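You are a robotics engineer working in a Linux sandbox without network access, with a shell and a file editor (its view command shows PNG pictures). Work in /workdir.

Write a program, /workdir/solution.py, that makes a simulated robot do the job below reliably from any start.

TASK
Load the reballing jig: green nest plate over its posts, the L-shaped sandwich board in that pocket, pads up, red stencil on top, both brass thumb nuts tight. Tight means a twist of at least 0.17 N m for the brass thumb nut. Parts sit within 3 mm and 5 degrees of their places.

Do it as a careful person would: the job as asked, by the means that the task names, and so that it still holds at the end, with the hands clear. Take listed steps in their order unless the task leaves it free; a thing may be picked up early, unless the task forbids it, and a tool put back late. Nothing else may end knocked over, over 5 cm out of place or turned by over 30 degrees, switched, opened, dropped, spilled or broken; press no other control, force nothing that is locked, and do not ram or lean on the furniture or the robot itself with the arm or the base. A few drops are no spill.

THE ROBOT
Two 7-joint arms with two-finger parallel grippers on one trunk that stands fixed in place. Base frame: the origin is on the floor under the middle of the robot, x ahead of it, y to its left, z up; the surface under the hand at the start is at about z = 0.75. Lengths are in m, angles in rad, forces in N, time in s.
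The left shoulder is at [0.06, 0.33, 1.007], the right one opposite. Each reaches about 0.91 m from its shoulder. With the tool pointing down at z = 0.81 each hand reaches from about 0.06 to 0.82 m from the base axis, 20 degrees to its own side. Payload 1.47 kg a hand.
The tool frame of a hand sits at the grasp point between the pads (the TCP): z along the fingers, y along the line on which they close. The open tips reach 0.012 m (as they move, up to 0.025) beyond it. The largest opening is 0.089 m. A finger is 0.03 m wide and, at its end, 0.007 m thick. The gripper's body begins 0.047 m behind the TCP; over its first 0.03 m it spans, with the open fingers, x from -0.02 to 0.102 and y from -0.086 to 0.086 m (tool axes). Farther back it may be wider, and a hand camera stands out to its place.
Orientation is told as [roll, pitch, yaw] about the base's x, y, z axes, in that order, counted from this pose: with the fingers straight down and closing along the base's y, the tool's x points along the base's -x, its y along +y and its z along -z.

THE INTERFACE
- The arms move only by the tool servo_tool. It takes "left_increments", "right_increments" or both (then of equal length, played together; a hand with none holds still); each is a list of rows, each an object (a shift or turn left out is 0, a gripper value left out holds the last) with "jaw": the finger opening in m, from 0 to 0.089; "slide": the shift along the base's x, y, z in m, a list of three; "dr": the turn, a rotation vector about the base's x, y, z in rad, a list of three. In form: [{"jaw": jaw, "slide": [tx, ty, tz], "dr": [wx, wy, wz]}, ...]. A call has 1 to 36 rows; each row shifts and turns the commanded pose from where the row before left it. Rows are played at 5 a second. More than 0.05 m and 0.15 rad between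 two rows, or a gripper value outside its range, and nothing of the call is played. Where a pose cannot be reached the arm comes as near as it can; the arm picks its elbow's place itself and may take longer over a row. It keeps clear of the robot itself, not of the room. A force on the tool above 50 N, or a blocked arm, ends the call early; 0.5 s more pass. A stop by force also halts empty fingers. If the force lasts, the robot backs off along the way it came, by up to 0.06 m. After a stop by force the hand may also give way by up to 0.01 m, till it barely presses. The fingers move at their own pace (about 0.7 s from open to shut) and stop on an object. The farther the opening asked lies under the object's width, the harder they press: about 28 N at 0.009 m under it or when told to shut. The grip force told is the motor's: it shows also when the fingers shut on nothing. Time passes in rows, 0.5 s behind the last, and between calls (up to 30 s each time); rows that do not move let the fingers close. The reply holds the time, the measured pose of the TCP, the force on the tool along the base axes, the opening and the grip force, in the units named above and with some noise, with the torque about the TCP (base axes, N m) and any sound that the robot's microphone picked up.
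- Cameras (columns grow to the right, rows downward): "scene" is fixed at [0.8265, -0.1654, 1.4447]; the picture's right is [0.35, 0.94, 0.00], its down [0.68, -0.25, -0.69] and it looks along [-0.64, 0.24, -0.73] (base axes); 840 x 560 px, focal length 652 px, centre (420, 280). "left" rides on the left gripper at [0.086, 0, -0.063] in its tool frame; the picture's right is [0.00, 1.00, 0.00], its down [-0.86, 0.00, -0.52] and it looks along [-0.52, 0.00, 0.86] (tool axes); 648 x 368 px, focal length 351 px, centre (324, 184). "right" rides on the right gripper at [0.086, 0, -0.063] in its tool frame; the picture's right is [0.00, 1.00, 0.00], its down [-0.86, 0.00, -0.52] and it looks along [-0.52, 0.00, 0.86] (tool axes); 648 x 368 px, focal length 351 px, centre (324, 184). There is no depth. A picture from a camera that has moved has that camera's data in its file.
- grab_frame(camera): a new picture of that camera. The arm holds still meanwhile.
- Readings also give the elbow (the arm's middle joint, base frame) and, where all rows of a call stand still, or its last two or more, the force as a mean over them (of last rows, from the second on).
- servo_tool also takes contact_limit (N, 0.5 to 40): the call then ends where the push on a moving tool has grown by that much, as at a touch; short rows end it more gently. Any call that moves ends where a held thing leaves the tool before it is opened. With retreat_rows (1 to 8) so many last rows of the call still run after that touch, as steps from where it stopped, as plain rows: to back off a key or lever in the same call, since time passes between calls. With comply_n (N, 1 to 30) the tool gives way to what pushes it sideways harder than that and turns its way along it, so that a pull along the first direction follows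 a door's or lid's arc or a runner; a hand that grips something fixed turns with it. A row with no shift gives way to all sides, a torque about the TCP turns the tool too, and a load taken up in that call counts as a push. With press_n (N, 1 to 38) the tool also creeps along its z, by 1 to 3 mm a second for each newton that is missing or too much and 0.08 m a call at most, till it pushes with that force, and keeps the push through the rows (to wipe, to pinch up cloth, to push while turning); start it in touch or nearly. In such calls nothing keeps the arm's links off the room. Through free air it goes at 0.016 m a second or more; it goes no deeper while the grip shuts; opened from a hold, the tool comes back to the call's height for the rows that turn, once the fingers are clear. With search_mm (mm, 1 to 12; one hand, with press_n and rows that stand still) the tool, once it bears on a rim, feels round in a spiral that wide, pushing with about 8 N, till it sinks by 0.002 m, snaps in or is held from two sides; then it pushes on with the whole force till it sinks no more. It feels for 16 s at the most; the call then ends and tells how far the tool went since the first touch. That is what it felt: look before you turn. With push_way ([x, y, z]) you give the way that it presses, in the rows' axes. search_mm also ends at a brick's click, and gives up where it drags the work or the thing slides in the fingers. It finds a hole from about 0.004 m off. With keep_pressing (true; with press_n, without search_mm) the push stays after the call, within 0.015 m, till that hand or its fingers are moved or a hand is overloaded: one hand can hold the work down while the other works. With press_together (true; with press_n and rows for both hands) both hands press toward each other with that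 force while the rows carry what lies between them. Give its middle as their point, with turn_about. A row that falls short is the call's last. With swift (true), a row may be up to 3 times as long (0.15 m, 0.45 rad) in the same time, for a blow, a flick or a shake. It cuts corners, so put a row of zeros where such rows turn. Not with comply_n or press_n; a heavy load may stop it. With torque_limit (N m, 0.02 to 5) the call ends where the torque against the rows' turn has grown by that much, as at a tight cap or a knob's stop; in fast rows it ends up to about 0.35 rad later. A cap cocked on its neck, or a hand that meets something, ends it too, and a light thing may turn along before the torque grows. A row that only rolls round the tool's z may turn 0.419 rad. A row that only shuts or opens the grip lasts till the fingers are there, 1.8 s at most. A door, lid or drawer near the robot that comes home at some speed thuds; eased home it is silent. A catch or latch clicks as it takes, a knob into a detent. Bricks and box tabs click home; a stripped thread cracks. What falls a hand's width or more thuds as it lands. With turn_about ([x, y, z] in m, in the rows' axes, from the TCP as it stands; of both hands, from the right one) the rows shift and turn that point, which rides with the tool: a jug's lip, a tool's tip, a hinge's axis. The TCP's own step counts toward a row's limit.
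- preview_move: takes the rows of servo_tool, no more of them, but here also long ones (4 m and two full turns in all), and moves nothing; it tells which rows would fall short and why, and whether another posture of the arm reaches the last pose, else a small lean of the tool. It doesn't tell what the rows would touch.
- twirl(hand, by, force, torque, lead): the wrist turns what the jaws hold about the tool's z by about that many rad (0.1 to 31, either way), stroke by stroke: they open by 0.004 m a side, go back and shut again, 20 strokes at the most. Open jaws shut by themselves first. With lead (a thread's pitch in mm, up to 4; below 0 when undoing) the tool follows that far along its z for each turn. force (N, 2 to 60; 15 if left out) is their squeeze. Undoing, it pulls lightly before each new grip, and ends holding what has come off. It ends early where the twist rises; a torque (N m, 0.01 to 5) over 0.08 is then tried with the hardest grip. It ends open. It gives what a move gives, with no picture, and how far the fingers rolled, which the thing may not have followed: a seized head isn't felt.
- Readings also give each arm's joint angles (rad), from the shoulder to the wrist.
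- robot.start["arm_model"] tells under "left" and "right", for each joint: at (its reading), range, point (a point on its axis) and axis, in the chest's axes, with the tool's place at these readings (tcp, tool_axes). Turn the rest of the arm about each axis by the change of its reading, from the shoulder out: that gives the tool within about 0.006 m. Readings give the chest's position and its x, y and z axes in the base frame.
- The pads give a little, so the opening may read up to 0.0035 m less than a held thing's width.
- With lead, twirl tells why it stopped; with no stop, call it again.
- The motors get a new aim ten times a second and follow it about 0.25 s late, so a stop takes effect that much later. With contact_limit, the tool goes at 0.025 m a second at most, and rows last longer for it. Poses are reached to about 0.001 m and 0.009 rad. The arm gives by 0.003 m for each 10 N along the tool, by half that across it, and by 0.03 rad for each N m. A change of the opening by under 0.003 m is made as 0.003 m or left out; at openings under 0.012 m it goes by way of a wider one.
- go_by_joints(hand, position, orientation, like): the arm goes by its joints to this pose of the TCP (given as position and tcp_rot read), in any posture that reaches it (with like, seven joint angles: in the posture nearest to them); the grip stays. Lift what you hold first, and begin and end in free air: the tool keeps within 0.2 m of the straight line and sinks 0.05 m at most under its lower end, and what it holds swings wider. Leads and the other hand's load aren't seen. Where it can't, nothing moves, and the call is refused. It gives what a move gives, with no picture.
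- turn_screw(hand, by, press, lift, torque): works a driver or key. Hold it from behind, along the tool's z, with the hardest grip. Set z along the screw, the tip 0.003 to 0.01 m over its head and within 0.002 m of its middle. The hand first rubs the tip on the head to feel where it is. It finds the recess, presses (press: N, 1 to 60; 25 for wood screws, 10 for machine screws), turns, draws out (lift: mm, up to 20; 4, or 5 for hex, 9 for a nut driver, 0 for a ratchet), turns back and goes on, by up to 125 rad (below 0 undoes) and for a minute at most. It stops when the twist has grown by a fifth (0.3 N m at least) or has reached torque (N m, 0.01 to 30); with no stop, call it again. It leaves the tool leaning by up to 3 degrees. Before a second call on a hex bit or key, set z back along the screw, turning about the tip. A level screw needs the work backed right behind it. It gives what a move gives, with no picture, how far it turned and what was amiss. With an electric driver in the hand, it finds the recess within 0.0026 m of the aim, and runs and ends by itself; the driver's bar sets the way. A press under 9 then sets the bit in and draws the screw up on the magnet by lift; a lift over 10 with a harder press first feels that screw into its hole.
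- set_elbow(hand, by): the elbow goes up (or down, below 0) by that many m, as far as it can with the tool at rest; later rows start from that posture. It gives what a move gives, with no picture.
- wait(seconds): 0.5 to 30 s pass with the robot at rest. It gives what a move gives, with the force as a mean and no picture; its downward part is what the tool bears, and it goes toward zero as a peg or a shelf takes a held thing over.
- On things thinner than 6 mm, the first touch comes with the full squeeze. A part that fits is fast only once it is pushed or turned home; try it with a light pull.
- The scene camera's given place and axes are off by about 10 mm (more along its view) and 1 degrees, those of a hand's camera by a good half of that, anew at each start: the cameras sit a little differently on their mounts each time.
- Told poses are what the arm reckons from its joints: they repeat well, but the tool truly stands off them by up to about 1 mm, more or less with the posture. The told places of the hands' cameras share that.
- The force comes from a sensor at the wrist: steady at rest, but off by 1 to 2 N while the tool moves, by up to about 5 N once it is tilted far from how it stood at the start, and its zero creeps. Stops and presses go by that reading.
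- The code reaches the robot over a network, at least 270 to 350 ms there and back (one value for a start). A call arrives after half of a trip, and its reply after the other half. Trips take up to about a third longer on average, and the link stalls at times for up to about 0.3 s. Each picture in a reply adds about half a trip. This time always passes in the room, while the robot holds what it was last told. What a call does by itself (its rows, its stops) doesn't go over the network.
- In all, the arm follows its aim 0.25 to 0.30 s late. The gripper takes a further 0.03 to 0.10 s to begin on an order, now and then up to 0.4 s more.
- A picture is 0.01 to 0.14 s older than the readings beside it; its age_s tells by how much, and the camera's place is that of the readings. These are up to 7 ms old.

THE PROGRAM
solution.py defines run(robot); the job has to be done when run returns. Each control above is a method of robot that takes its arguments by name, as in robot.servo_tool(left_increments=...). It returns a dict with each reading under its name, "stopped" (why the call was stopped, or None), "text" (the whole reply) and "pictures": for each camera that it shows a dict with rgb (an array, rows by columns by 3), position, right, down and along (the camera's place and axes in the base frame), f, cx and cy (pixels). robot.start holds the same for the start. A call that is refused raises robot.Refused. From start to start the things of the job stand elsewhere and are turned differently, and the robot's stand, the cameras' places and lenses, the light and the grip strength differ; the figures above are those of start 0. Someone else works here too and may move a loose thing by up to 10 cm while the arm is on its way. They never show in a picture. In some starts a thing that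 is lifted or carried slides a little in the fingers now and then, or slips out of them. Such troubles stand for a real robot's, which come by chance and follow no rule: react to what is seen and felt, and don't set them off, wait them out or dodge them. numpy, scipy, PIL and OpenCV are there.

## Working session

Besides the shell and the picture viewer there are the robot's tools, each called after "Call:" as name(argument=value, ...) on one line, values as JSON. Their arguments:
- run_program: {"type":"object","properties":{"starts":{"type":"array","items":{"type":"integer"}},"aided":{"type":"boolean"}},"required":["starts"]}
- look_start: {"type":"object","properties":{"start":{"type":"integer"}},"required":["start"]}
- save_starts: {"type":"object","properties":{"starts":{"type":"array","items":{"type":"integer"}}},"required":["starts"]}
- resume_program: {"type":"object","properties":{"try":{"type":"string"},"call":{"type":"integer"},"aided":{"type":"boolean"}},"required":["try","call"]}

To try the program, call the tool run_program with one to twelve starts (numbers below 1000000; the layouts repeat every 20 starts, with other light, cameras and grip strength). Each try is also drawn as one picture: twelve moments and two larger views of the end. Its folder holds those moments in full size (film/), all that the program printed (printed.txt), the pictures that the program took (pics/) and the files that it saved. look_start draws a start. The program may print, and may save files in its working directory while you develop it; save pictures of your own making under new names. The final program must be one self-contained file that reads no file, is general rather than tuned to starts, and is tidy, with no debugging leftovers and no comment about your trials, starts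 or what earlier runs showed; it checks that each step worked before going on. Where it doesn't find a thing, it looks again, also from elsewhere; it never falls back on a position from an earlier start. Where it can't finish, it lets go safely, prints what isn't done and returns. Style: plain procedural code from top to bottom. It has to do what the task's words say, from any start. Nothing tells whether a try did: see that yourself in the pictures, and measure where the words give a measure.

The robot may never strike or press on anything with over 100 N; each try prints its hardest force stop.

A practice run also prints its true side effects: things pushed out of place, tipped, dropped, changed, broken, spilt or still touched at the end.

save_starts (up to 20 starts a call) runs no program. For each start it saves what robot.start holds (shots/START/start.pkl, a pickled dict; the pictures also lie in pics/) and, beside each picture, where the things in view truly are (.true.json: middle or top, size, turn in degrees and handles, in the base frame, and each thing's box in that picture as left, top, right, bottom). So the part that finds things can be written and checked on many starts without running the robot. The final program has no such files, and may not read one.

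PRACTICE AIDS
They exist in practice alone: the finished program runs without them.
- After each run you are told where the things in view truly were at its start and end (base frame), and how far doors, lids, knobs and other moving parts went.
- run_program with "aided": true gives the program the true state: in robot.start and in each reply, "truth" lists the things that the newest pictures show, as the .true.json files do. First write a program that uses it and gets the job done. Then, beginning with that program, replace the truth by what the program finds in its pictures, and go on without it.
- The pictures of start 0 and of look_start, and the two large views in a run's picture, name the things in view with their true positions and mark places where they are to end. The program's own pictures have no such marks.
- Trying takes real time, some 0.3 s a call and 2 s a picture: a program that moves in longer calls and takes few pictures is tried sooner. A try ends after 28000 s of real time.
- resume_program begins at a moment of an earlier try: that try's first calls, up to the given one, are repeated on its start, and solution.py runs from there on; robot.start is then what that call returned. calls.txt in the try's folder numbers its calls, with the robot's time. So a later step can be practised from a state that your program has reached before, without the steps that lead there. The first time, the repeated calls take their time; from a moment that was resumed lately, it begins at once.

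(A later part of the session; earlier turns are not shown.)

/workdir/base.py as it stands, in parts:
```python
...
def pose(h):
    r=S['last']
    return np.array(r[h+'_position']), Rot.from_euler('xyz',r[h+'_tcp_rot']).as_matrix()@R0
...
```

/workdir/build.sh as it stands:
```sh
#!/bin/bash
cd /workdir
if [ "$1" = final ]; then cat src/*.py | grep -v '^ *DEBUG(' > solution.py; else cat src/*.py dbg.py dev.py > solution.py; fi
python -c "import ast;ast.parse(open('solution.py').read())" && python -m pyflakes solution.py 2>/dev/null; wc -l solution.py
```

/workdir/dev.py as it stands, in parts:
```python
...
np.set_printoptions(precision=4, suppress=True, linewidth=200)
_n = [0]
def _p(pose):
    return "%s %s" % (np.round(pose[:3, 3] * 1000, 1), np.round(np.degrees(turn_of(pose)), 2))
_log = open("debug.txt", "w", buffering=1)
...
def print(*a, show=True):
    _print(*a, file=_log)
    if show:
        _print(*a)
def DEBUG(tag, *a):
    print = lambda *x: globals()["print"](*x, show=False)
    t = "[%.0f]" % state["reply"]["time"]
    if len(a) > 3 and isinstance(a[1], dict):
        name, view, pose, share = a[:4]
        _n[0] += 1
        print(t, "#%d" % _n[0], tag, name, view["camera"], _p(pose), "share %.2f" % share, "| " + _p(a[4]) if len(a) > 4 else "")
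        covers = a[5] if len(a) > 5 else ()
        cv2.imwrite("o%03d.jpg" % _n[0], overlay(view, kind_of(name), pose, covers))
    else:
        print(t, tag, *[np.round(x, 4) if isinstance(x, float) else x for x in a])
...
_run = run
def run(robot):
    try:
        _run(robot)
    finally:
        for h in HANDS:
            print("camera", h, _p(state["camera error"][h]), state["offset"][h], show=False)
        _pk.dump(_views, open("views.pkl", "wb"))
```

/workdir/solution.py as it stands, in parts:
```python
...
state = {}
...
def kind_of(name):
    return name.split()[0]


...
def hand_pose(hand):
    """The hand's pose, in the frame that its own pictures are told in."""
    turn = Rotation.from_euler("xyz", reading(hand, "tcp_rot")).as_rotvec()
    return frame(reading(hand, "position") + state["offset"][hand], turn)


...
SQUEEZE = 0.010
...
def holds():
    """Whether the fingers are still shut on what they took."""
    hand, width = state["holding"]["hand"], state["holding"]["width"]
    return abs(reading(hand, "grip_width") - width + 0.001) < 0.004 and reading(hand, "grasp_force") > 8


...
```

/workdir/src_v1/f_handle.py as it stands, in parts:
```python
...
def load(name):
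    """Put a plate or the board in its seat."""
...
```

```bash
cd /workdir && cut -c1-210 runs/019_start28/debug.txt | head -190
```

```text
   . 6.4 survey>park>move l [ 329.3  421.2 1079.1] rot [ 0.    0.   -2.82] F [0.1 0.2 0. ] w 0.0888 g 0 r [ 513.1 -379.  1002.4] rot [0. 0. 0.] F [-0.3  0.   0.1] w 0.0888 g 0 
   . 7.6 survey>park l [ 329.6  420.1 1079.9] rot [ 0.    0.   -2.82] F [0.  0.1 0. ] w 0.0888 g 0 r [ 513.1 -379.1 1002.4] rot [0. 0. 0.] F [-0.2  0.   0.1] w 0.0888 g 0 
   . 13.2 survey>park>move r [ 330.7 -420.3 1079.1] rot [0.   0.   2.82] F [0. 0. 0.] w 0.0888 g 0 
   . 14.7 survey>park r [ 329.5 -420.2 1079.8] rot [0.   0.   2.82] F [-0.1 -0.1 -0.2] w 0.0888 g 0 
[15] survey ['nest', 'stencil', 'jig', 'board', 'nut 1', 'nut 2'] [] ['[466.1  80.8 750. ] [-0.   -0.   77.36]', '[ 369.3 -275.   750. ] [  -0.     -0.   -117.56]', '[428.  -69.3 750. ] [ 0.    0.   90.08]', '[
   . 19.6 prepare>calibrate>travel>move l [458.2 106.4 929.8] rot [-0.   -0.   -1.29] F [-0.2  0.6 -0.2] w 0.0888 g 0 
   . 23.3 prepare>calibrate>travel>move l [503.9  63.8 898.6] rot [-0.    0.   -2.49] F [-0.1  0.1 -0.1] w 0.0888 g 0 
   . 26.4 prepare>calibrate>travel>move l [504.3  64.1 849.7] rot [-0.   -0.   -2.49] F [0.2 0.1 0.2] w 0.0888 g 0 
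   . 28.6 prepare>calibrate>travel>rise l [504.   63.8 899.1] rot [ 0.    0.   -2.49] F [-0.2  0.3  0. ] w 0.0888 g 0 
   . 31.6 prepare>calibrate>travel>move l [491.5  -0.8 919.5] rot [0.  0.  2.6] F [ 0.2  0.1 -0.3] w 0.0888 g 0 
   . 34.1 prepare>calibrate>travel>move l [552.6 100.9 918.8] rot [0.  0.  2.6] F [0.1 0.2 0.1] w 0.0888 g 0 
   . 37.8 prepare>calibrate>travel>move l [496.5  35.5 928.5] rot [-0.   -0.    1.39] F [-0.1  0.3 -0.4] w 0.0888 g 0 
   . 41.5 prepare>calibrate>travel>move l [498.7  61.7 848.7] rot [0.  0.  0.2] F [-0.3  0.1  0. ] w 0.0888 g 0 
The left camera fits its views to 0.60 px.
   . 43.7 calibrate>travel>park>rise l [498.7  61.4 899.4] rot [0.  0.  0.2] F [0.1 0.3 0. ] w 0.0888 g 0 
   . 50.0 calibrate>travel>park>move l [ 329.9  419.6 1078.8] rot [ 0.   -0.   -2.82] F [ 0.3  0.4 -0.3] w 0.0888 g 0 
   . 54.7 prepare>calibrate>travel>park l [ 330.   419.6 1079.6] rot [-0.    0.   -2.82] F [ 0.1  0.4 -0.1] w 0.0888 g 0 
   . 60.4 prepare>calibrate>travel>move r [ 345.9 -261.1  930.4] rot [-0.    0.   -0.56] F [-0.3  0.1  0. ] w 0.0888 g 0 
   . 64.0 prepare>calibrate>travel>move r [ 409.4 -275.9  899.9] rot [ 0.    0.   -1.79] F [ 0.1 -0.1 -0.5] w 0.0888 g 0 
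   . 67.1 prepare>calibrate>travel>move r [ 408.1 -274.4  850.2] rot [ 0.    0.   -1.79] F [-0.5  0.  -0.1] w 0.0888 g 0 
   . 69.3 prepare>calibrate>travel>rise r [ 407.9 -274.6  900.6] rot [ 0.    0.   -1.79] F [-0.3  0.1 -0.2] w 0.0888 g 0 
   . 72.4 prepare>calibrate>travel>move r [ 441.4 -333.6  919.2] rot [ 0.  0. -3.] F [-0.1  0.  -0.1] w 0.0888 g 0 
   . 74.8 prepare>calibrate>travel>move r [ 422.6 -214.7  920.3] rot [ 0.    0.   -2.99] F [0.1 0.2 0. ] w 0.0888 g 0 
   . 78.5 prepare>calibrate>travel>move r [ 421.3 -300.9  930.1] rot [-0.   -0.    2.09] F [-0.3  0.3 -0.1] w 0.0888 g 0 
   . 82.1 prepare>calibrate>travel>move r [ 406.4 -280.   850.2] rot [0.   0.   0.89] F [-0.2  0.1 -0.1] w 0.0888 g 0 
The right camera fits its views to 0.35 px.
   . 84.3 inspect_jig>locate>travel>rise r [ 406.4 -279.5  900.3] rot [0.   0.   0.89] F [-0.5  0.1 -0.2] w 0.0888 g 0 
   . 90.4 inspect_jig>locate>travel>move r [438.8 -54.6 899.8] rot [-0.   -0.   -2.22] F [ 0.   0.2 -0.1] w 0.0888 g 0 
[90] #1 measure jig right [465.6 -79.8 750. ] [-0.    0.   90.05] share 1.00 | [-10.6 -37.6  -0. ] [-0.    0.   -0.03]
   . 92.5 inspect_jig>travel>move r [464.5 -79.2 839.8] rot [ 0.    0.   -2.23] F [0.  0.3 0. ] w 0.0888 g 0 
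[92] #2 measure jig right [465.8 -79.7 750. ] [-0.   -0.   90.06] share 1.00 | [ 0.1 -0.2 -0. ] [-0.    0.    0.01]
[92] vote 0.9668385
   . 95.0 locate>travel>park>rise r [465.1 -80.3 899.9] rot [ 0.    0.   -2.23] F [-0.2  0.3 -0.2] w 0.0888 g 0 
   . 98.5 locate>travel>park>move r [ 328.8 -419.4 1080.3] rot [-0.   -0.    2.82] F [-0.4  0.4 -0.1] w 0.0888 g 0 
   . 99.6 place>take>locate>travel>park r [ 330.  -420.2 1080. ] rot [-0.   -0.    2.82] F [-0.2  0.2 -0.2] w 0.0888 g 0 
   . 104.1 take>locate>travel>move l [498.3  49.2 899.7] rot [0.   0.   1.35] F [-0.1  0.4 -0.6] w 0.0888 g 0 
[104] #3 measure nest left [502.1  64.9 750. ] [-0.    0.   77.51] share 0.95 | [-0.4  0.1 -0. ] [-0.    0.   -0.06]
   . 106.2 take>grasp>travel>move l [501.9  66.3 839.4] rot [0.   0.   1.35] F [-0.1  0.  -0.1] w 0.0669 g 0 
   . 109.2 take>grasp>travel>move l [501.8  66.5 793.9] rot [0.   0.   1.35] F [ 0.3  0.3 -0.3] w 0.0669 g 0 
[109] #4 measure nest left [501.9  64.8 750. ] [-0.    0.   77.56] share 1.00 | [-0.1  0.2 -0. ] [0.   0.   0.05]
   . 111.2 take>grasp>align>move l [501.9  65.6 786. ] rot [0.   0.   1.35] F [0.1 0.2 0.2] w 0.0669 g 0 
   . 112.4 take>grasp>align>move l [501.4  65.7 785.8] rot [-0.01 -0.    1.35] F [0.4 0.3 0. ] w 0.0669 g 0 
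   . 116.3 grasp>reach_down>lower>rise l [501.5  65.7 769.1] rot [-0.   -0.    1.35] F [0.  0.3 0.1] w 0.0669 g 0 stopped in row 15 (left hand): the force on the tool changed by as much as was asked; the comman
[116] touch -0.0001 [0.0, 0.3, 0.1]
   . 117.6 take>grasp>reach_down>rise l [501.3  66.3 772.6] rot [-0.01 -0.    1.35] F [ 0.   0.5 -0.4] w 0.0669 g 0 
[118] reached {'place': (0, 0, 0, 0.055), 'side': 0, 'lean': 0, 'play': 0.012, 'margin': 0.004} 0.0003 0.0 [ -0.3   0.  -23.9] [0. 0. 0.]
   . 119.0 place>take>grasp>set_opening l [501.4  66.2 772.8] rot [-0.01 -0.    1.35] F [ 0.2  0.2 -0.6] w 0.0552 g 26 
   . 120.1 place>take>grasp>set_opening l [501.3  66.2 772.8] rot [-0.01 -0.    1.35] F [0.  0.5 0.1] w 0.0552 g 26 
   . 122.2 mount>place>take>rise l [501.8  65.9 835.5] rot [-0.01 -0.    1.35] F [ 0.2  0.  -1.3] w 0.0552 g 26 
   . 124.2 insert>bring_over>travel>move l [464.9 -78.5 838.9] rot [0.   0.   1.57] F [ 0.4 -0.1 -0.7] w 0.0447 g 0 stopped in row 6 (left hand): the held thing left the tool; the commanded pose is now the meas
The nest has slipped out of the fingers.
   . 126.5 mount>place>lost>rise l [465.3 -78.3 898.9] rot [0.   0.   1.57] F [ 0.2 -0.1  0. ] w 0.0447 g 0 
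   . 130.8 locate>travel>park>move l [ 328.6  421.  1078.1] rot [ 0.    0.   -2.82] F [ 0.3  0.1 -0.2] w 0.0447 g 0 
   . 132.1 mount>locate>travel>park l [ 330.   420.1 1080.3] rot [ 0.    0.   -2.82] F [ 0.   0.3 -0.3] w 0.0447 g 0 
   . 135.9 mount>locate>travel>move r [476.9 -66.5 900.9] rot [ 0.    0.   -2.29] F [-0.2  0.  -0.5] w 0.0888 g 0 
[136] #5 measure nest right [474.5 -64.9 788.9] [ 17.85 -18.85  84.93] share 1.00 | [14.7 -9.3 38.9] [ -0.62 -23.6   -3.6 ]
   . 138.8 mount>locate>travel>move r [474.3 -58.4 859.5] rot [-0.   -0.   -1.68] F [-0.2  0.4  0. ] w 0.0888 g 0 
[139] #6 measure nest right [474.1 -65.  788.4] [ 17.55 -18.81  85.03] share 0.97 | [-0.4  0.3 -0.4] [-0.15  0.22  0.11]
   . 141.4 take>locate>travel>move r [474.5 -46.7 900.2] rot [ 0.    0.   -1.64] F [-0.2  0.1 -0.1] w 0.0888 g 0 
[141] #7 measure nest right [473.9 -64.7 789. ] [ 17.74 -18.84  85.05] share 0.99 | [0.5 0.3 0.4] [ 0.1  -0.14  0.01]
   . 144.1 take>grasp>travel>move r [473.4 -75.1 859.8] rot [-0.01  0.36 -1.64] F [-0.2  0.3 -0.2] w 0.0669 g 0 
[144] #8 measure nest right [474.3 -65.  788.6] [ 17.91 -18.71  85.04] share 1.00 | [-0.5 -0.4 -0.3] [ 0.19 -0.02 -0.05]
   . 146.3 take>grasp>align>move r [472.1 -74.7 851.4] rot [ 0.    0.36 -1.63] F [-0.2  0.1 -0.1] w 0.0669 g 0 
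   . 147.6 take>grasp>align>move r [473.5 -74.9 851.4] rot [-0.01  0.35 -1.64] F [-0.2  0.1 -0.1] w 0.0669 g 0 
   . 148.8 take>grasp>align>move r [473.5 -75.6 851. ] rot [-0.01  0.36 -1.64] F [-0.4  0.4 -0.3] w 0.0669 g 0 
   . 150.1 take>grasp>align>move r [473.3 -75.6 851. ] rot [ 0.    0.36 -1.63] F [-0.4  0.2 -0.3] w 0.0669 g 0 
   . 156.8 grasp>reach_down>lower>rise r [473.8 -75.  809.4] rot [ 0.    0.36 -1.63] F [-0.4  0.3 -0.2] w 0.0669 g 0 
   . 158.1 take>grasp>reach_down>rise r [473.9 -74.9 810.7] rot [ 0.    0.36 -1.63] F [-0.3  0.2 -0.1] w 0.0669 g 0 
   . 159.3 take>grasp>reach_down>rise r [473.8 -74.9 810.6] rot [ 0.    0.36 -1.63] F [-0.4  0.2 -0.2] w 0.0669 g 0 
[159] reached {'place': (0, 0, 0, 0.055), 'side': 3.141592653589793, 'lean': 0.36, 'play': 0.012, 'margin': 0.004} -0.0008 0.0001 [ -1.1  -0.  -24.3] [  -4.59    0.   -179.94]
   . 160.6 move_aside>take>grasp>set_opening r [473.8 -75.  810.6] rot [ 0.    0.36 -1.63] F [-0.1  0.2 -0.3] w 0.0549 g 26 
   . 161.7 move_aside>take>grasp>set_opening r [473.8 -75.  810.6] rot [ 0.    0.36 -1.63] F [-0.1  0.2 -0.3] w 0.0549 g 26 
   . 163.4 mount>move_aside>take>rise r [473.5 -75.1 854.5] rot [ 0.    0.36 -1.63] F [-0.2  0.2 -1.2] w 0.0549 g 26 
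   . 165.4 move_aside>set_down>travel>move r [359.3  52.3 839.5] rot [ 0.   -0.05 -1.63] F [-0.2  0.2 -1. ] w 0.0549 g 26 
   . 168.7 move_aside>set_down>travel>move r [359.7  52.  788.4] rot [-0.   -0.05 -1.64] F [-0.1 -0.2 -1.1] w 0.0549 g 26 
   . 171.6 move_aside>set_down>lower>rise r [360.2  52.4 774.4] rot [-0.   -0.05 -1.64] F [-0.3  0.3 -0.2] w 0.0549 g 26 stopped in row 10 (right hand): the force on the tool changed by as much as was asked; th
   . 172.8 move_aside>set_down>release>set_opening r [359.8  52.3 774.3] rot [-0.   -0.06 -1.64] F [-0.3  0.4 -0.1] w 0.0633 g 0 
   . 173.9 move_aside>set_down>release>set_opening r [359.8  52.3 774.3] rot [-0.   -0.05 -1.64] F [-0.3  0.4 -0.1] w 0.0633 g 0 
   . 175.6 move_aside>set_down>release>rise r [359.6  51.7 829.8] rot [-0.   -0.05 -1.64] F [-0.1  0.1 -0.3] w 0.0633 g 0 
   . 176.9 mount>locate>travel>rise r [359.3  52.3 839.5] rot [-0.   -0.05 -1.64] F [-0.1  0.3 -0.2] w 0.0633 g 0 
   . 180.4 mount>locate>travel>move r [378.6  51.9 900. ] rot [-0.    0.   -3.14] F [ 0.1  0.1 -0.1] w 0.0888 g 0 
[180] #9 measure nest right [360.2  52.4 750. ] [-0.   -0.   86.27] share 0.94 | [-0.2  0.5  0. ] [-0.    0.    0.01]
   . 183.5 inspect_jig>locate>travel>move r [476.4 -66.  899.5] rot [ 0.    0.   -2.29] F [-0.4  0.4 -0.1] w 0.0888 g 0 
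[184] #10 measure jig right [465.7 -79.9 750. ] [-0.   -0.   90.05] share 1.00 | [-0.2  0.2 -0. ] [-0.    0.   -0.01]
   . 185.6 mount>inspect_jig>travel>move r [465.2 -79.6 840.3] rot [ 0.    0.   -2.29] F [-0.3  0.1  0.1] w 0.0888 g 0 
[186] #11 measure jig right [465.6 -79.9 750. ] [-0.   -0.   90.05] share 1.00 | [ 0.   0.1 -0. ] [-0.  0.  0.]
[186] vote 0.7951147
   . 187.9 locate>travel>park>rise r [465.5 -79.4 900. ] rot [ 0.    0.   -2.29] F [-0.2  0.2 -0.2] w 0.0888 g 0 
   . 191.3 locate>travel>park>move r [ 329.7 -420.4 1080.2] rot [0.   0.   2.82] F [-0.2  0.4  0.1] w 0.0888 g 0 
   . 192.5 place>take>locate>travel>park r [ 329.4 -419.8 1080.2] rot [0.   0.   2.82] F [-0.2  0.3 -0.1] w 0.0888 g 0 
   . 196.8 take>locate>travel>move l [358.5  34.9 897.9] rot [-0.   0.   1.5] F [ 0.7 -0.1  0.3] w 0.0888 g 0 
[197] #12 measure nest left [358.9  51.2 750. ] [-0.    0.   85.99] share 1.00 | [-1.2  1.3 -0. ] [ 0.    0.   -0.28]
   . 198.8 take>grasp>travel>move l [358.6  53.  839.3] rot [ 0.  -0.   1.5] F [ 0.2  0.  -0.3] w 0.0669 g 0 
   . 201.7 take>grasp>travel>move l [358.1  52.5 794.5] rot [-0.  -0.   1.5] F [ 0.6 -0.2 -0.3] w 0.0669 g 0 
[202] #13 measure nest left [358.5  50.8 750. ] [-0.    0.   86.02] share 1.00 | [-0.4  0.3  0. ] [0.   0.   0.03]
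   . 203.6 take>grasp>align>move l [358.5  51.7 786.3] rot [0.   0.   1.51] F [ 0.5 -0.2  0.3] w 0.0669 g 0 
   . 204.9 take>grasp>align>move l [358.2  51.8 786.4] rot [-0.   0.   1.5] F [ 0.6 -0.3  0. ] w 0.0669 g 0 
   . 208.4 grasp>reach_down>lower>rise l [358.8  51.7 769.1] rot [-0.   0.   1.5] F [ 0.4 -0.4  0.3] w 0.0669 g 0 stopped in row 13 (left hand): the force on the tool changed by as much as was asked; the comman
[208] touch -0.0004 [0.4, -0.4, 0.3]
   . 209.7 take>grasp>reach_down>rise l [357.6  51.8 772.3] rot [-0.   0.   1.5] F [ 0.3 -0.1 -0.1] w 0.0669 g 0 
[210] reached {'place': (0, 0, 0, 0.055), 'side': 0, 'lean': 0, 'play': 0.012, 'margin': 0.004} -0.0003 -0.0003 [  0.3  -0.  -23.2] [0. 0. 0.]
   . 211.0 place>take>grasp>set_opening l [357.7  51.7 772.3] rot [-0.   0.   1.5] F [0.3 0.1 0.3] w 0.0552 g 26 
   . 212.0 place>take>grasp>set_opening l [357.7  51.7 772.3] rot [-0.   0.   1.5] F [0.1 0.2 0.4] w 0.0552 g 26 
   . 214.1 mount>place>take>rise l [358.   52.  835.2] rot [-0.  -0.   1.5] F [ 0.5 -0.5 -1. ] w 0.0552 g 26 
   . 216.2 insert>bring_over>travel>move l [465.6 -79.3 839.6] rot [0.   0.   1.57] F [ 0.5  0.  -0.6] w 0.0552 g 26 
[216] #14 in hand nest left [465.4 -79.8 816.9] [ 0.06  0.13 89.52] share 0.98 | [  0.3   0.6 -23.2] [ 0.   -0.07 -0.26]
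[216] #15 measure jig left [463.9 -81.5 750. ] [ 0.   -0.   89.62] share 1.00 | [-1.6  1.7 -0. ] [ 0.   -0.   -0.43]
   . 218.1 place>insert>bring_over>move l [464.7 -81.1 840. ] rot [0.   0.   1.57] F [ 0.3  0.2 -0.8] w 0.0552 g 26 
   . 220.1 place>insert>bring_over>move l [462.9 -80.2 822.2] rot [-0.    0.    1.58] F [ 0.5  0.1 -0.8] w 0.0552 g 27 
   . 221.4 insert>bring_over>align>move l [464.2 -81.5 823.1] rot [0.   0.   1.57] F [ 0.6  0.3 -0.6] w 0.0552 g 26 
   . 222.6 insert>bring_over>align>move l [464.4 -80.2 822.4] rot [0.   0.   1.57] F [ 0.6 -0.1 -1. ] w 0.0552 g 27 
   . 223.9 insert>bring_over>align>move l [463.7 -81.3 822.9] rot [-0.    0.    1.57] F [ 0.5 -0.2 -1. ] w 0.0552 g 26 
   . 225.2 insert>bring_over>align>move l [463.7 -81.3 822.4] rot [0.   0.   1.57] F [ 0.3  0.  -1. ] w 0.0552 g 26 
[225] #16 in hand nest left [463.4 -82.2 800. ] [ 0.18  0.18 89.52] share 0.99 | [  0.3   0.5 -23.1] [ 0.   -0.12 -0.26]
[225] #17 measure jig left [464.3 -81.5 750. ] [ 0.   -0.   89.72] share 0.91 | [-0.1 -0.4 -0. ] [ 0.  -0.   0.1]
   . 227.1 insert>bring_over>align>move l [464.9 -80.2 822.1] rot [0.   0.   1.57] F [ 0.8 -0.2 -1. ] w 0.0552 g 26 
   . 228.3 insert>bring_over>align>move l [464.6 -80.4 822.8] rot [-0.    0.    1.58] F [ 0.6 -0.2 -0.8] w 0.0552 g 26 
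[228] #18 in hand nest left [464.5 -81.3 800.5] [-0.26 -0.19 90.02] share 0.98 | [  0.3   0.5 -23.1] [ 0.   -0.07 -0.28]
[228] #19 measure jig left [463.9 -81.8 750. ] [ 0.   -0.   89.87] share 1.00 | [-0.2  0.4 -0. ] [ 0.   -0.    0.15]
   . 230.3 insert>bring_over>align>move l [463.4 -81.5 822.5] rot [-0.    0.    1.58] F [ 0.5  0.  -0.7] w 0.0552 g 26 
   . 231.6 insert>bring_over>align>move l [464.6 -80.5 822.1] rot [0.   0.   1.57] F [ 0.5 -0.1 -0.6] w 0.0552 g 26 
   . 232.9 insert>bring_over>align>move l [464.8 -81.4 822.1] rot [ 0.   -0.01  1.58] F [ 0.4  0.2 -0.6] w 0.0552 g 26 
   . 234.2 insert>bring_over>align>move l [463.2 -81.2 822.6] rot [-0.    0.01  1.57] F [ 0.5 -0.2 -0.7] w 0.0552 g 26 
[234] #20 in hand nest left [463.2 -81.7 799.9] [-0.38 -0.07 89.72] share 0.99 | [  0.5   0.5 -23. ] [ 0.   -0.2  -0.29]
[234] #21 measure jig left [463.8 -81.6 750. ] [ 0.  -0.  89.9] share 1.00 | [ 0.2  0.1 -0. ] [ 0.   -0.    0.04]
   . 236.1 insert>bring_over>align>move l [464.5 -80.9 822.9] rot [-0.    0.    1.57] F [ 0.1 -0.1 -0.7] w 0.0552 g 26 
   . 237.4 insert>bring_over>align>move l [463.4 -81.  822.6] rot [0.   0.   1.58] F [ 0.2 -0.2 -0.7] w 0.0552 g 26 
   . 238.6 insert>bring_over>align>move l [464.4 -80.8 822.5] rot [0.   0.   1.57] F [ 0.   0.2 -0.7] w 0.0552 g 26 
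   . 239.9 insert>bring_over>align>move l [463.3 -81.7 823. ] rot [-0.    0.    1.57] F [ 0.5 -0.1 -0.8] w 0.0552 g 26 
[240] #22 in hand nest left [463.  -82.9 800.7] [-0.39 -0.05 89.74] share 0.98 | [  0.2   0.5 -23.2] [ 0.   -0.01 -0.27]
[240] #23 measure jig left [463.9 -81.9 750. ] [ 0.   -0.   90.01] share 0.91 | [-0.3 -0.1 -0. ] [ 0.  -0.   0.1]
   . 241.8 insert>bring_over>align>move l [464.5 -80.7 822.3] rot [ 0.   -0.    1.58] F [ 0.3 -0.3 -0.9] w 0.0552 g 26 
[242] #24 in hand nest left [463.9 -81.4 799.9] [ 0.39 -0.11 90.23] share 1.00 | [  0.2   0.6 -23.2] [ 0.   -0.03 -0.24]
[242] #25 measure jig left [463.8 -81.8 750. ] [ 0.   -0.   89.69] share 1.00 | [ 0.2  0.1 -0. ] [ 0.   -0.   -0.32]
   . 244.3 place>insert>lower>rise l [464.1 -80.9 812.7] rot [ 0.   -0.    1.58] F [ 0.1 -0.1  0.1] w 0.0447 g 0 stopped in row 7 (left hand): the held thing left the tool; the commanded pose is now the measure
[244] lowered nest 0.0223
The nest has slipped out of the fingers.
   . 247.2 mount>place>lost>rise l [463.7 -80.  899.1] rot [ 0.   -0.    1.58] F [ 0.5 -0.2 -0.2] w 0.0447 g 0 
   . 248.5 locate>travel>park>rise l [463.7 -80.1 899. ] rot [ 0.   -0.    1.58] F [ 0.6 -0.3 -0.1] w 0.0447 g 0 
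   . 252.7 locate>travel>park>move l [ 329.4  420.7 1079.9] rot [ 0.   -0.   -2.82] F [ 0.6 -0.5  0. ] w 0.0447 g 0 
   . 254.0 mount>locate>travel>park l [ 329.7  420.3 1079.6] rot [ 0.   -0.   -2.82] F [ 0.7 -0.2  0. ] w 0.0447 g 0 
   . 258.0 mount>locate>travel>move r [465.4 -63.8 899.6] rot [-0.   -0.   -1.69] F [-0.2  0.6 -0.2] w 0.0888 g 0 
[258] #26 measure nest right [465.6 -79.8 769.5] [ 0.97 -0.6  90.09] share 0.90 | [ 2.2 -1.5 19.5] [ 0.23 -1.01 -0.38]
   . 260.4 mount>is_seated>travel>move r [462.7 -82.1 839.9] rot [ 0.    0.   -1.69] F [-0.2  0.7  0. ] w 0.0888 g 0 
[260] #27 seated nest right [465.6 -80.  768.7] [ 0.63 -0.16 90.13] share 0.99 | [ 1.8 -1.8  0.7] [ 0.3  -0.5   0.45]
The nest is in its place.
   . 262.6 locate>travel>park>rise r [462.9 -81.8 899.9] rot [ 0.    0.01 -1.69] F [-0.2  0.4 -0.1] w 0.0888 g 0 
   . 266.5 locate>travel>park>move r [ 329.7 -420.8 1079.2] rot [0.   0.   2.82] F [-0.3  0.5  0.1] w 0.0888 g 0 
   . 267.6 place>take>locate>travel>park r [ 329.7 -419.6 1080. ] rot [ 0.   -0.    2.82] F [-0.3  0.3  0.2] w 0.0888 g 0 
   . 273.4 take>locate>travel>move l [341.6 -48.5 900.3] rot [-0.01  0.    0.46] F [ 0.5 -0.1 -0.2] w 0.0888 g 0 
[273] #28 measure board left [361.6 -43.1 750. ] [   0.      0.   -151.78] share 1.00 | [-2.6  3.3  0. ] [0.   0.   1.63]
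   . 275.6 take>grasp>travel>move l [354.  -46.3 838.9] rot [0.  0.  0.5] F [ 0.5 -0.2  0.1] w 0.0420 g 0 
   . 278.4 take>grasp>travel>move l [354.4 -47.2 796.2] rot [ 0.  -0.   0.5] F [ 0.2 -0.2 -0.2] w 0.0420 g 0 
[278] #29 measure board left [361.7 -43.  750. ] [  -0.     -0.   -151.62] share 1.00 | [-0.2  0.  -0. ] [-0.   -0.    0.15]
   . 280.5 take>grasp>align>move l [353.6 -46.6 788.9] rot [ 0.  -0.   0.5] F [ 0.6 -0.2  0. ] w 0.0420 g 0 
   . 283.8 grasp>reach_down>lower>rise l [353.3 -47.  773.1] rot [ 0.  -0.   0.5] F [ 0.6 -0.1  0.3] w 0.0420 g 0 stopped in row 12 (left hand): the force on the tool changed by as much as was asked; the comman
[284] touch -0.0002 [0.6, -0.1, 0.3]
   . 285.0 take>grasp>reach_down>rise l [353.3 -46.9 774.5] rot [ 0.  -0.   0.5] F [0.4 0.  0. ] w 0.0420 g 0 
[285] reached {'place': (0.009, 0, 0, 0.03), 'side': 3.141592653589793, 'lean': 0, 'play': 0.012, 'margin': 0.004} -0.0008 -0.0003 [  9.8   0.  -25.5] [  -0.   -0. -180.]
   . 286.3 place>take>grasp>set_opening l [353.4 -46.9 775.3] rot [ 0.  -0.   0.5] F [0.4 0.2 0.2] w 0.0300 g 25 
   . 287.4 place>take>grasp>set_opening l [353.4 -46.9 775.3] rot [ 0.  -0.   0.5] F [0.4 0.2 0. ] w 0.0300 g 25 
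   . 289.4 mount>place>take>rise l [353.9 -46.5 838. ] rot [ 0.  -0.   0.5] F [ 0.4  0.  -0.3] w 0.0300 g 25 
   . 297.1 insert>bring_over>travel>move l [462.6 -69.8 838.4] rot [-0.    0.   -1.58] F [ 0.4 -0.1  0. ] w 0.0300 g 25 
[297] #30 in hand board left [462.6 -80.3 812.3] [ 0.56  0.23 89.27] share 0.78 | [  9.9  -0.2 -26.7] [  0.14   0.61 179.85]
[297] #31 measure nest left [464.4 -80.5 768. ] [ 0.   -0.   89.94] share 0.97 | [ 1.2 -0.7 -0. ] [ 0.   -0.    0.25]
   . 299.3 place>insert>bring_over>move l [464.2 -70.  839. ] rot [ 0.01 -0.01 -1.57] F [ 0.3 -0.1 -0.5] w 0.0300 g 26 
   . 301.9 place>insert>bring_over>move l [464.2 -69.9 805.1] rot [ 0.01  0.   -1.57] F [ 0.5 -0.2 -0.2] w 0.0300 g 25 
   . 303.2 insert>bring_over>align>move l [464.1 -69.7 805. ] rot [ 0.   -0.   -1.56] F [ 0.6  0.2 -0.3] w 0.0300 g 26 
[303] #32 in hand board left [464.6 -80.7 779.6] [-0.3   0.33 90.3 ] share 0.78 | [ 10.1   0.1 -26.6] [ -0.18   0.49 179.97]
[303] #33 measure nest left [464.6 -80.3 768. ] [ 0.   -0.   89.97] share 0.99 | [ 0.3 -0.2 -0. ] [ 0.   -0.    0.03]
   . 306.6 place>insert>lower>rise l [464.4 -70.4 800.1] rot [ 0.   -0.   -1.56] F [-2.   1.   8.3] w 0.0300 g 25 
[307] lowered board 0.0007
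   . 308.3 mount>place>release>set_opening l [464.1 -70.2 800.1] rot [ 0.   -0.   -1.56] F [0.7 0.2 0.1] w 0.0381 g 0 
   . 309.4 mount>place>release>set_opening l [464.2 -70.2 800.3] rot [ 0.   -0.   -1.56] F [0.6 0.  0.1] w 0.0381 g 0 
   . 310.9 mount>place>release>rise l [464.  -69.9 824.5] rot [ 0.   -0.   -1.56] F [ 0.7  0.1 -0.5] w 0.0381 g 0 
   . 312.1 mount>is_seated>travel>rise l [464.1 -70.  838.3] rot [ 0.   -0.   -1.56] F [0.8 0.1 0.3] w 0.0381 g 0 
   . 313.5 mount>is_seated>travel>move l [464.6 -79.4 838.2] rot [ 0.    0.   -1.57] F [ 0.7 -0.3  0. ] w 0.0381 g 0 
[314] #34 measure nest left [464.4 -80.3 768. ] [ 0.  -0.  90.1] share 0.97 | [-0.   0.2 -0. ] [ 0.   -0.    0.13]
[314] #35 seated board left [464.4 -81.  773.5] [ 0.36  0.47 90.22] share 0.80 | [-0.7  0.1 -0.5] [0.53 0.07 0.12]
The board is in its place.
   . 316.1 locate>travel>park>rise l [464.1 -79.4 899.3] rot [ 0.    0.   -1.57] F [ 0.6  0.1 -0.3] w 0.0381 g 0 
   . 320.6 locate>travel>park>move l [ 329.1  421.8 1079.1] rot [-0.   -0.   -2.82] F [0.4 0.1 0.1] w 0.0381 g 0 
   . 322.9 place>take>locate>travel>park l [ 330.5  419.9 1079.7] rot [ 0.   -0.   -2.82] F [ 0.4  0.  -0.3] w 0.0381 g 0 
   . 326.1 take>locate>travel>move r [ 418.8 -265.4  899.4] rot [-0.   -0.   -2.05] F [-0.4  0.5  0. ] w 0.0888 g 0 
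[326] #36 measure stencil right [ 411.5 -280.8  750. ] [   0.     0.  -117.5] share 0.85 | [-0.3  0.  -0. ] [-0.    0.   -0.02]
   . 328.3 take>grasp>travel>move r [ 410.5 -280.8  840.7] rot [ 0.    0.01 -2.05] F [-0.3  0.8  0.5] w 0.0681 g 0 
   . 331.3 take>grasp>travel>move r [ 410.7 -280.9  794.4] rot [-0.   -0.   -2.05] F [-0.2  0.9  0. ] w 0.0681 g 0 
[331] #37 measure stencil right [ 411.3 -281.   750. ] [  -0.     -0.   -117.49] share 1.00 | [ 0.2 -0.1  0. ] [-0. -0.  0.]
   . 333.2 take>grasp>align>move r [ 411.  -281.1  786.4] rot [ 0.    0.   -2.05] F [-0.4  0.4  0.2] w 0.0681 g 0 
   . 336.9 grasp>reach_down>lower>rise r [ 411.3 -280.9  769.5] rot [ 0.    0.   -2.05] F [-0.5  0.8  0.2] w 0.0681 g 0 stopped in row 14 (right hand): the force on the tool changed by as much as was asked; the
```

```bash
cd /workdir && grep -H "left the tool" runs/*/debug.txt | cut -c1-230; ls runs
```

```text
runs/019_start28/debug.txt:   . 124.2 insert>bring_over>travel>move l [464.9 -78.5 838.9] rot [0.   0.   1.57] F [ 0.4 -0.1 -0.7] w 0.0447 g 0 stopped in row 6 (left hand): the held thing left the tool; the commanded pose is now t
runs/019_start28/debug.txt:   . 244.3 place>insert>lower>rise l [464.1 -80.9 812.7] rot [ 0.   -0.    1.58] F [ 0.1 -0.1  0.1] w 0.0447 g 0 stopped in row 7 (left hand): the held thing left the tool; the commanded pose is now the 
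002_start1
003_start0
004_start0
005_start5
006_start2
007_start0
008_start0
009_start0
010_start0
011_start0
012_start20
012_start25
013_start21
013_start22
013_start23
013_start24
013_start26
013_start27
014_start21
015_start21
016_start21
017_start21
018_start21
019_start28
019_start30
019_start39
```

```bash
cd /workdir && cat dbg.py; cat runs/019_start28/calls.txt | head -20; python - <<'E'
import json,glob
f=sorted(glob.glob('shots/*/pics/*.true.json'))[0]
print(f); print(json.dumps(json.load(open(f)))[:1500])
E
```

```text
def overlay(v,kind,p,covers=(),z=2,reach=3,base=None):
    im=cv2.resize(np.clip(v['rgb'] if base is None else base,0,255).astype(np.uint8)[:,:,::-1].copy(),None,fx=z,fy=z,interpolation=cv2.INTER_CUBIC)
    e=find_edges(v,kind,p,reach,covers)
    u=project(v,apply(between(camera_pose(v),p),e['points']))
    for a,m,s,f in zip(u,e['pixels'],e['seen'],e['found']):
        if f: cv2.circle(im,tuple(np.int32(((m+.5)*z-.5)*16)),20,(255,255,0),-1,cv2.LINE_AA,4)
        cv2.circle(im,tuple(np.int32(np.clip((a+.5)*z-.5,-1e4,1e4)*16)),14,(255,0,255) if s else (0,0,0),-1,cv2.LINE_AA,4)
    return im
1 6.4 s servo_tool
2 7.6 s go_by_joints
3 13.2 s servo_tool
4 14.7 s go_by_joints
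5 15.2 s grab_frame
6 19.6 s servo_tool
7 20.0 s grab_frame
8 23.3 s servo_tool
9 26.4 s servo_tool
10 26.7 s grab_frame
11 28.6 s servo_tool
12 31.6 s servo_tool
13 32.0 s grab_frame
14 34.1 s servo_tool
15 34.4 s grab_frame
16 37.8 s servo_tool
17 38.1 s grab_frame
18 41.5 s servo_tool
19 41.8 s grab_frame
20 43.7 s servo_tool
shots/0/pics/000_left.true.json
{"time_s": 0.0, "things": [{"name": "green nest plate", "centre": [0.326, 0.09, 0.755], "size": [0.1, 0.056, 0.011], "yaw": -95.0, "tilt": 0, "foot_top_z": [0.75, 0.761], "box": [207, 0, 255, 6]}, {"name": "sandwich board", "centre": [0.456, -0.174, 0.752], "size": [0.046, 0.03, 0.005], "yaw": -45.0, "tilt": 0, "foot_top_z": [0.75, 0.755]}, {"name": "red stencil", "centre": [0.296, -0.083, 0.754], "size": [0.1, 0.056, 0.008], "yaw": -177.0, "tilt": 0, "foot_top_z": [0.75, 0.758]}, {"name": "brass thumb nut", "centre": [0.257, 0.042, 0.757], "size": [0.024, 0.024, 0.014], "yaw": -71.0, "tilt": 0, "foot_top_z": [0.75, 0.764]}, {"name": "brass thumb nut", "centre": [0.425, 0.125, 0.757], "size": [0.024, 0.024, 0.014], "yaw": 32.0, "tilt": 0, "foot_top_z": [0.75, 0.764], "box": [235, 67, 262, 94]}, {"name": "drinking glass", "centre": [0.512, 0.305, 0.793], "size": [0.064, 0.062, 0.085], "yaw": 90.0, "tilt": 0, "foot_top_z": [0.75, 0.835], "box": [391, 133, 469, 221]}, {"name": "reballing jig", "centre": [0.415, 0.02, 0.774], "size": [0.106, 0.074, 0.047], "yaw": -90.0, "tilt": 0, "foot_top_z": [0.75, 0.797], "box": [70, 29, 203, 109]}, {"name": "battery charger plug", "centre": [0.58, 0.39, 0.806], "size": [0.036, 0.04, 0.043], "yaw": 0.0, "tilt": 90, "foot_top_z": [0.786, 0.826], "box": [468, 210, 505, 253]}, {"name": "polishing cloth", "centre": [0.564, 0.056, 0.75], "corners": [[0.482, 0.096, 0.751], [0.528, -0.024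, 0.75], [0.649, 0.016, 0.751], [0.603, 0.136, 0.75]], "top_z"
```

```bash
cd /workdir && cat > slip.py <<'E'


import random as _r
_play, _drops = play, {}
DROPS = {"nest": 1, "board": 2, "stencil": 1, "nut 1": 2, "nut 2": 2}
def play(hand, rows, **options):
    h = state["holding"]
    way = sum(np.linalg.norm(row.get("slide", [0, 0, 0])) for row in rows)
    if h and h["hand"] == hand and _drops.get(h["name"], 0) < DROPS.get(h["name"], 0) and way > 0.005 and holds() and len(rows) < 33:
        if _r.random() < (0.25 if way < 0.08 else 0.6):
            _drops[h["name"]] = _drops.get(h["name"], 0) + 1
            k = _r.randrange(len(rows) - 1)
            reply = _play(hand, rows[:k] + [dict(rows[k], jaw=h["width"] + 0.003)] + rows[k + 1:k + 2] + [{"slide": [0, 0, 0]}], **options)
            _play(hand, [{"jaw": h["width"] - SQUEEZE}]); reply = _play(hand, [{"slide": [0, 0, 0]}])
            reply["stopped"] = "test drop"
            print("TEST DROP", h["name"], "at", _p(hand_pose(hand)), show=False)
            return reply
    return _play(hand, rows, **options)
E
python - <<'E'
s=open('dev.py').read()
s=s.replace('''        covers = a[5] if len(a) > 5 else ()''','''        key = {"nest": "nest", "board": "sandwich", "stencil": "stencil", "nut": "thumb nut", "jig": "reballing"}[kind_of(name)]
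        near = [x for x in _truth[0] if key in x["name"]]
        if near:
            x = min(near, key=lambda x: math.dist(x["centre"], pose[:3, 3]))
            if x.get("tilt", 0) > 2 or math.dist(x["centre"][:2], pose[:2, 3]) > 0.005:
                print("      TRUE", x["centre"], "yaw", x["yaw"], "tilt", x.get("tilt"), x.get("foot_top_z"))
        covers = a[5] if len(a) > 5 else ()''')
s=s.replace('''_n = [0]
''','''_n = [0]
_truth = [[]]
''')
s=s.replace('''def run(robot):
    try:''','''def run(robot):
    grab = robot.grab_frame
    def grab_frame(**k):
        reply = grab(**k)
        truth = reply.get("truth") or []
        _truth[0] = truth.get("things", []) if isinstance(truth, dict) else truth
        return reply
    robot.grab_frame = grab_frame
    try:''')
open('dev.py','w').write(s)
s=open('build.sh').read()
s=s.replace('else cat src/*.py dbg.py dev.py > solution.py; fi','else cat src/*.py dbg.py dev.py $1 > solution.py; fi')
open('build.sh','w').write(s)
E
./build.sh slip.py; grep -n truth e*.py base.py | head -5
```

```text
1500 solution.py
e1.py:3:    T=robot.start['truth']
e1.py:23:            g=robot.grab_frame(camera=h); print({k:v for k,v in g.items() if k not in ("pictures","truth")}) if not shots else None
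e3.py:3:    T=robot.start['truth']
base.py:24:def truth(r,name):
base.py:25:    return [t for t in r['truth'] if name in t['name']]
```

Call:
run_program(starts=[1001,1002,1003,1004], aided=true)

```text
start 1001: the program ran to its end; ended at 1283 s after 527 calls; force stops 0; side effects: none; picture: runs/020_start1001/film.png
truly, at the start (base frame, m): green nest plate middle [0.377, 0.17, 0.755], turned 15.0 degrees; sandwich board middle [0.482, 0.176, 0.752], turned 120.0 degrees; red stencil middle [0.471, -0.241, 0.754], turned -10.0 degrees; brass thumb nut middle [0.406, -0.098, 0.757], turned -179.0 degrees; brass thumb nut middle [0.322, 0.01, 0.757], turned -49.0 degrees; reballing jig middle [0.465, 0.02, 0.774], turned -90.0 degrees; drinking glass middle [0.562, 0.305, 0.793], turned 90.0 degrees; board brush middle [0.59, -0.178, 0.753], turned 121.0 degrees; polishing cloth middle [0.614, 0.056, 0.75], its own corners [[0.699, 0.016, 0.751], [0.653, 0.136, 0.75], [0.532, 0.096, 0.751], [0.578, -0.024, 0.75]], 100% lying open; battery charger plug middle [0.63, 0.39, 0.806], turned 0.0 degrees; press weight middle [0.665, -0.24, 0.776], turned 66.0 degrees; old phone screen middle [0.61, -0.385, 0.751], turned 90.0 degrees; battery charger cord middle [0.705, 0.293, 0.759]; steel parts dish middle [0.665, -0.065, 0.758], turned 90.0 degrees; spare battery middle [0.75, 0.145, 0.752], turned 93.0 degrees; spare battery middle [0.745, 0.225, 0.752], turned 86.0 degrees
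truly, at the end (base frame, m): green nest plate middle [0.465, 0.021, 0.773], turned -89.0 degrees; red stencil middle [0.465, 0.021, 0.783], turned -89.0 degrees; brass thumb nut middle [0.466, -0.018, 0.794], turned 119.0 degrees; brass thumb nut middle [0.465, 0.06, 0.794], turned 5.0 degrees; old phone screen middle [0.61, -0.385, 0.751], turned 90.0 degrees; logic board middle [0.61, -0.515, 0.751], turned 92.0 degrees
truly, parts that move: right mat lid turns from 0 (shut) to 150 (open) degrees: -0 at the start, -0 to -0 on the way, -0 at the end
The left camera fits its views to 0.27 px.
The right camera fits its views to 0.39 px.
The nest has slipped out of the fingers.
The nest is in its place.
The board has slipped out of the fingers.
The board has slipped out of the fingers.
The board is in its place.
The stencil has slipped out of the fingers.
The stencil is in its place.
The nut 1 has slipped out of the fingers.
The nut 1 has slipped out of the fingers.
The nut 1 is in its place.
The nut 2 has slipped out of the fingers.
The nut 2 has slipped out of the fingers.
The nut 2 is in its place.
The jig is loaded and both nuts are tight.

start 1002: the program ran to its end; ended at 774 s after 298 calls; force stops 0; side effects: none; picture: runs/020_start1002/film.png
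truly, at the start (base frame, m): green nest plate middle [0.476, 0.181, 0.755], turned -111.0 degrees; sandwich board middle [0.37, 0.189, 0.752], turned 103.0 degrees; red stencil middle [0.502, -0.194, 0.754], turned 90.0 degrees; brass thumb nut middle [0.339, -0.103, 0.757], turned -175.0 degrees; brass thumb nut middle [0.44, -0.092, 0.757], turned 5.0 degrees; board brush middle [0.59, -0.178, 0.753], turned 121.0 degrees; reballing jig middle [0.465, 0.02, 0.774], turned -90.0 degrees; press weight middle [0.665, -0.24, 0.776], turned 66.0 degrees; drinking glass middle [0.562, 0.305, 0.793], turned 90.0 degrees; old phone screen middle [0.61, -0.385, 0.751], turned 90.0 degrees; steel parts dish middle [0.665, -0.065, 0.758], turned 90.0 degrees; polishing cloth middle [0.614, 0.056, 0.75], its own corners [[0.699, 0.016, 0.751], [0.653, 0.136, 0.75], [0.532, 0.096, 0.751], [0.578, -0.024, 0.75]], 100% lying open
truly, at the end (base frame, m): green nest plate middle [0.465, 0.021, 0.773], turned -90.0 degrees; red stencil middle [0.465, 0.021, 0.783], turned -90.0 degrees; brass thumb nut middle [0.465, -0.018, 0.794], turned 51.0 degrees; brass thumb nut middle [0.465, 0.06, 0.794], turned -81.0 degrees; drinking glass middle [0.562, 0.305, 0.793], turned 90.0 degrees; old phone screen middle [0.61, -0.385, 0.751], turned 90.0 degrees
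truly, parts that move: right mat lid turns from 0 (shut) to 150 (open) degrees: -0 at the start, -0 to -0 on the way, -0 at the end
The left camera fits its views to 0.34 px.
The right camera fits its views to 0.34 px.
The nest has slipped out of the fingers.
The nest is in its place.
The board is in its place.
The stencil is in its place.
The nut 1 is in its place.
The nut 2 is in its place.
The jig is loaded and both nuts are tight.

start 1003: the program ran to its end; ended at 6095 s after 1253 calls; force stops 0; side effects: none; picture: runs/020_start1003/film.png
truly, at the start (base frame, m): green nest plate middle [0.43, 0.154, 0.755], turned 65.0 degrees; sandwich board middle [0.25, -0.017, 0.752], turned -69.0 degrees; red stencil middle [0.274, -0.133, 0.754], turned -104.0 degrees; brass thumb nut middle [0.435, -0.195, 0.757], turned -160.0 degrees; brass thumb nut middle [0.315, 0.141, 0.757], turned -83.0 degrees; press weight middle [0.615, -0.24, 0.776], turned 66.0 degrees; old phone screen middle [0.56, -0.385, 0.751], turned 90.0 degrees; yellow spudger middle [0.71, -0.353, 0.757], turned 90.0 degrees; board brush middle [0.54, -0.178, 0.753], turned 121.0 degrees; plastic pry card middle [0.716, -0.353, 0.753], turned 90.0 degrees; right mat lid middle [0.715, -0.424, 0.759], turned to -0.0 degrees (shut 0.0, open 150.0); blunt opening shim middle [0.737, -0.231, 0.754], turned 90.0 degrees; middle mat lid middle [0.715, -0.466, 0.759], turned to -0.0 degrees (shut 0.0, open 150.0); logic board middle [0.56, -0.515, 0.751], turned 92.0 degrees; drinking glass middle [0.512, 0.305, 0.793], turned 90.0 degrees; left mat lid middle [0.715, -0.509, 0.759], turned to -0.0 degrees (shut 0.0, open 150.0)
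truly, at the end (base frame, m): green nest plate middle [0.421, 0.005, 0.773], turned -80.0 degrees; red stencil middle [0.421, 0.005, 0.783], turned -79.0 degrees; brass thumb nut middle [0.432, -0.09, 0.757], turned -77.0 degrees; brass thumb nut middle [0.413, 0.044, 0.794], turned 44.0 degrees; drinking glass middle [0.512, 0.305, 0.793], turned 90.0 degrees; old phone screen middle [0.56, -0.385, 0.751], turned 90.0 degrees; logic board middle [0.56, -0.515, 0.751], turned 92.0 degrees
truly, parts that move: right mat lid turns from 0 (shut) to 150 (open) degrees: -0 at the start, -0 to -0 on the way, -0 at the end; middle mat lid turns from 0 (shut) to 150 (open) degrees: -0 at the start, -0 to -0 on the way, -0 at the end; left mat lid turns from 0 (shut) to 150 (open) degrees: -0 at the start, -0 to -0 on the way, -0 at the end
The left camera fits its views to 0.47 px.
The right camera fits its views to 0.18 px.
The nest has slipped out of the fingers.
The nest is in its place.
The board has slipped out of the fingers.
The board has slipped out of the fingers.
The board is in its place.
The stencil is in its place.
The nut 1 is in its place.
The nut 2 has slipped out of the fingers.
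The nut 2 has slipped out of the fingers.
The nut 2 doesn't sit right.
The nut 2 doesn't sit right.
The nut 2 doesn't sit right.
The nut 2 doesn't sit right.
The nut 2 doesn't sit right.
The nut 2 doesn't sit right.
The nut 2 has slipped out of the fingers.
The nut 2 doesn't sit right.
The nut 2 doesn't sit right.
The nut 2 doesn't sit right.
The nut 2 doesn't sit right.
Stopped: I can't get the nut 2 into its place
Not done: nut 2

start 1004: the program ran to its end; ended at 1419 s after 726 calls; force stops 0; side effects: none; picture: runs/020_start1004/film.png
truly, at the start (base frame, m): green nest plate middle [0.457, 0.093, 0.755], turned 30.0 degrees; sandwich board middle [0.506, -0.346, 0.752], turned -140.0 degrees; red stencil middle [0.414, -0.196, 0.754], turned -11.0 degrees; brass thumb nut middle [0.358, -0.078, 0.757], turned 26.0 degrees; brass thumb nut middle [0.408, -0.366, 0.757], turned -59.0 degrees; reballing jig middle [0.465, -0.08, 0.774], turned -90.0 degrees; drinking glass middle [0.562, 0.205, 0.793], turned 90.0 degrees; polishing cloth middle [0.614, -0.044, 0.75], its own corners [[0.699, -0.084, 0.751], [0.653, 0.036, 0.75], [0.532, -0.004, 0.751], [0.578, -0.124, 0.75]], 100% lying open; battery charger plug middle [0.63, 0.29, 0.806], turned 0.0 degrees; battery charger cord middle [0.705, 0.193, 0.759]; steel parts dish middle [0.665, -0.165, 0.758], turned 90.0 degrees; spare battery middle [0.75, 0.045, 0.752], turned 93.0 degrees; spare battery middle [0.745, 0.125, 0.752], turned 86.0 degrees; old phone screen middle [0.61, -0.485, 0.751], turned 90.0 degrees; board brush middle [0.59, -0.278, 0.753], turned 121.0 degrees; logic board middle [0.61, -0.615, 0.751], turned 92.0 degrees
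truly, at the end (base frame, m): green nest plate middle [0.463, -0.077, 0.773], turned -92.0 degrees; red stencil middle [0.463, -0.077, 0.783], turned -92.0 degrees; brass thumb nut middle [0.414, -0.068, 0.757], turned 123.0 degrees; brass thumb nut middle [0.408, -0.366, 0.757], turned -59.0 degrees; drinking glass middle [0.562, 0.205, 0.793], turned 90.0 degrees; old phone screen middle [0.61, -0.485, 0.751], turned 90.0 degrees; board brush middle [0.59, -0.278, 0.753], turned 121.0 degrees
truly, parts that move: charger switch slides from 0 (shut) to 10 (open) mm: 0 at the start, 0 to 0 on the way, 0 at the end; bottom right small parts cabinet drawer slides from 0 (shut) to 125 (open) mm: 0 at the start, 0 to 0 on the way, 0 at the end
The left camera fits its views to 0.41 px.
The right camera fits its views to 0.36 px.
The nest has slipped out of the fingers.
The fingers didn't get hold of the nest.
The fingers didn't get hold of the nest.
The nest has slipped out of the fingers.
The nest has slipped out of the fingers.
The nest doesn't sit right.
The nest is in its place.
The board has slipped out of the fingers.
The board has slipped out of the fingers.
The board doesn't sit right.
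The board is in its place.
The stencil has slipped out of the fingers.
The stencil is in its place.
The nut 1 has slipped out of the fingers.
The nut 1 has slipped out of the fingers.
The nut 1 has slipped out of the fingers.
The nut 1 has slipped out of the fingers.
The fingers didn't get hold of the nut 1.
The fingers didn't get hold of the nut 1.
Stopped: I can't get the nut 1 into its place
Not done: nut 1, nut 2
```

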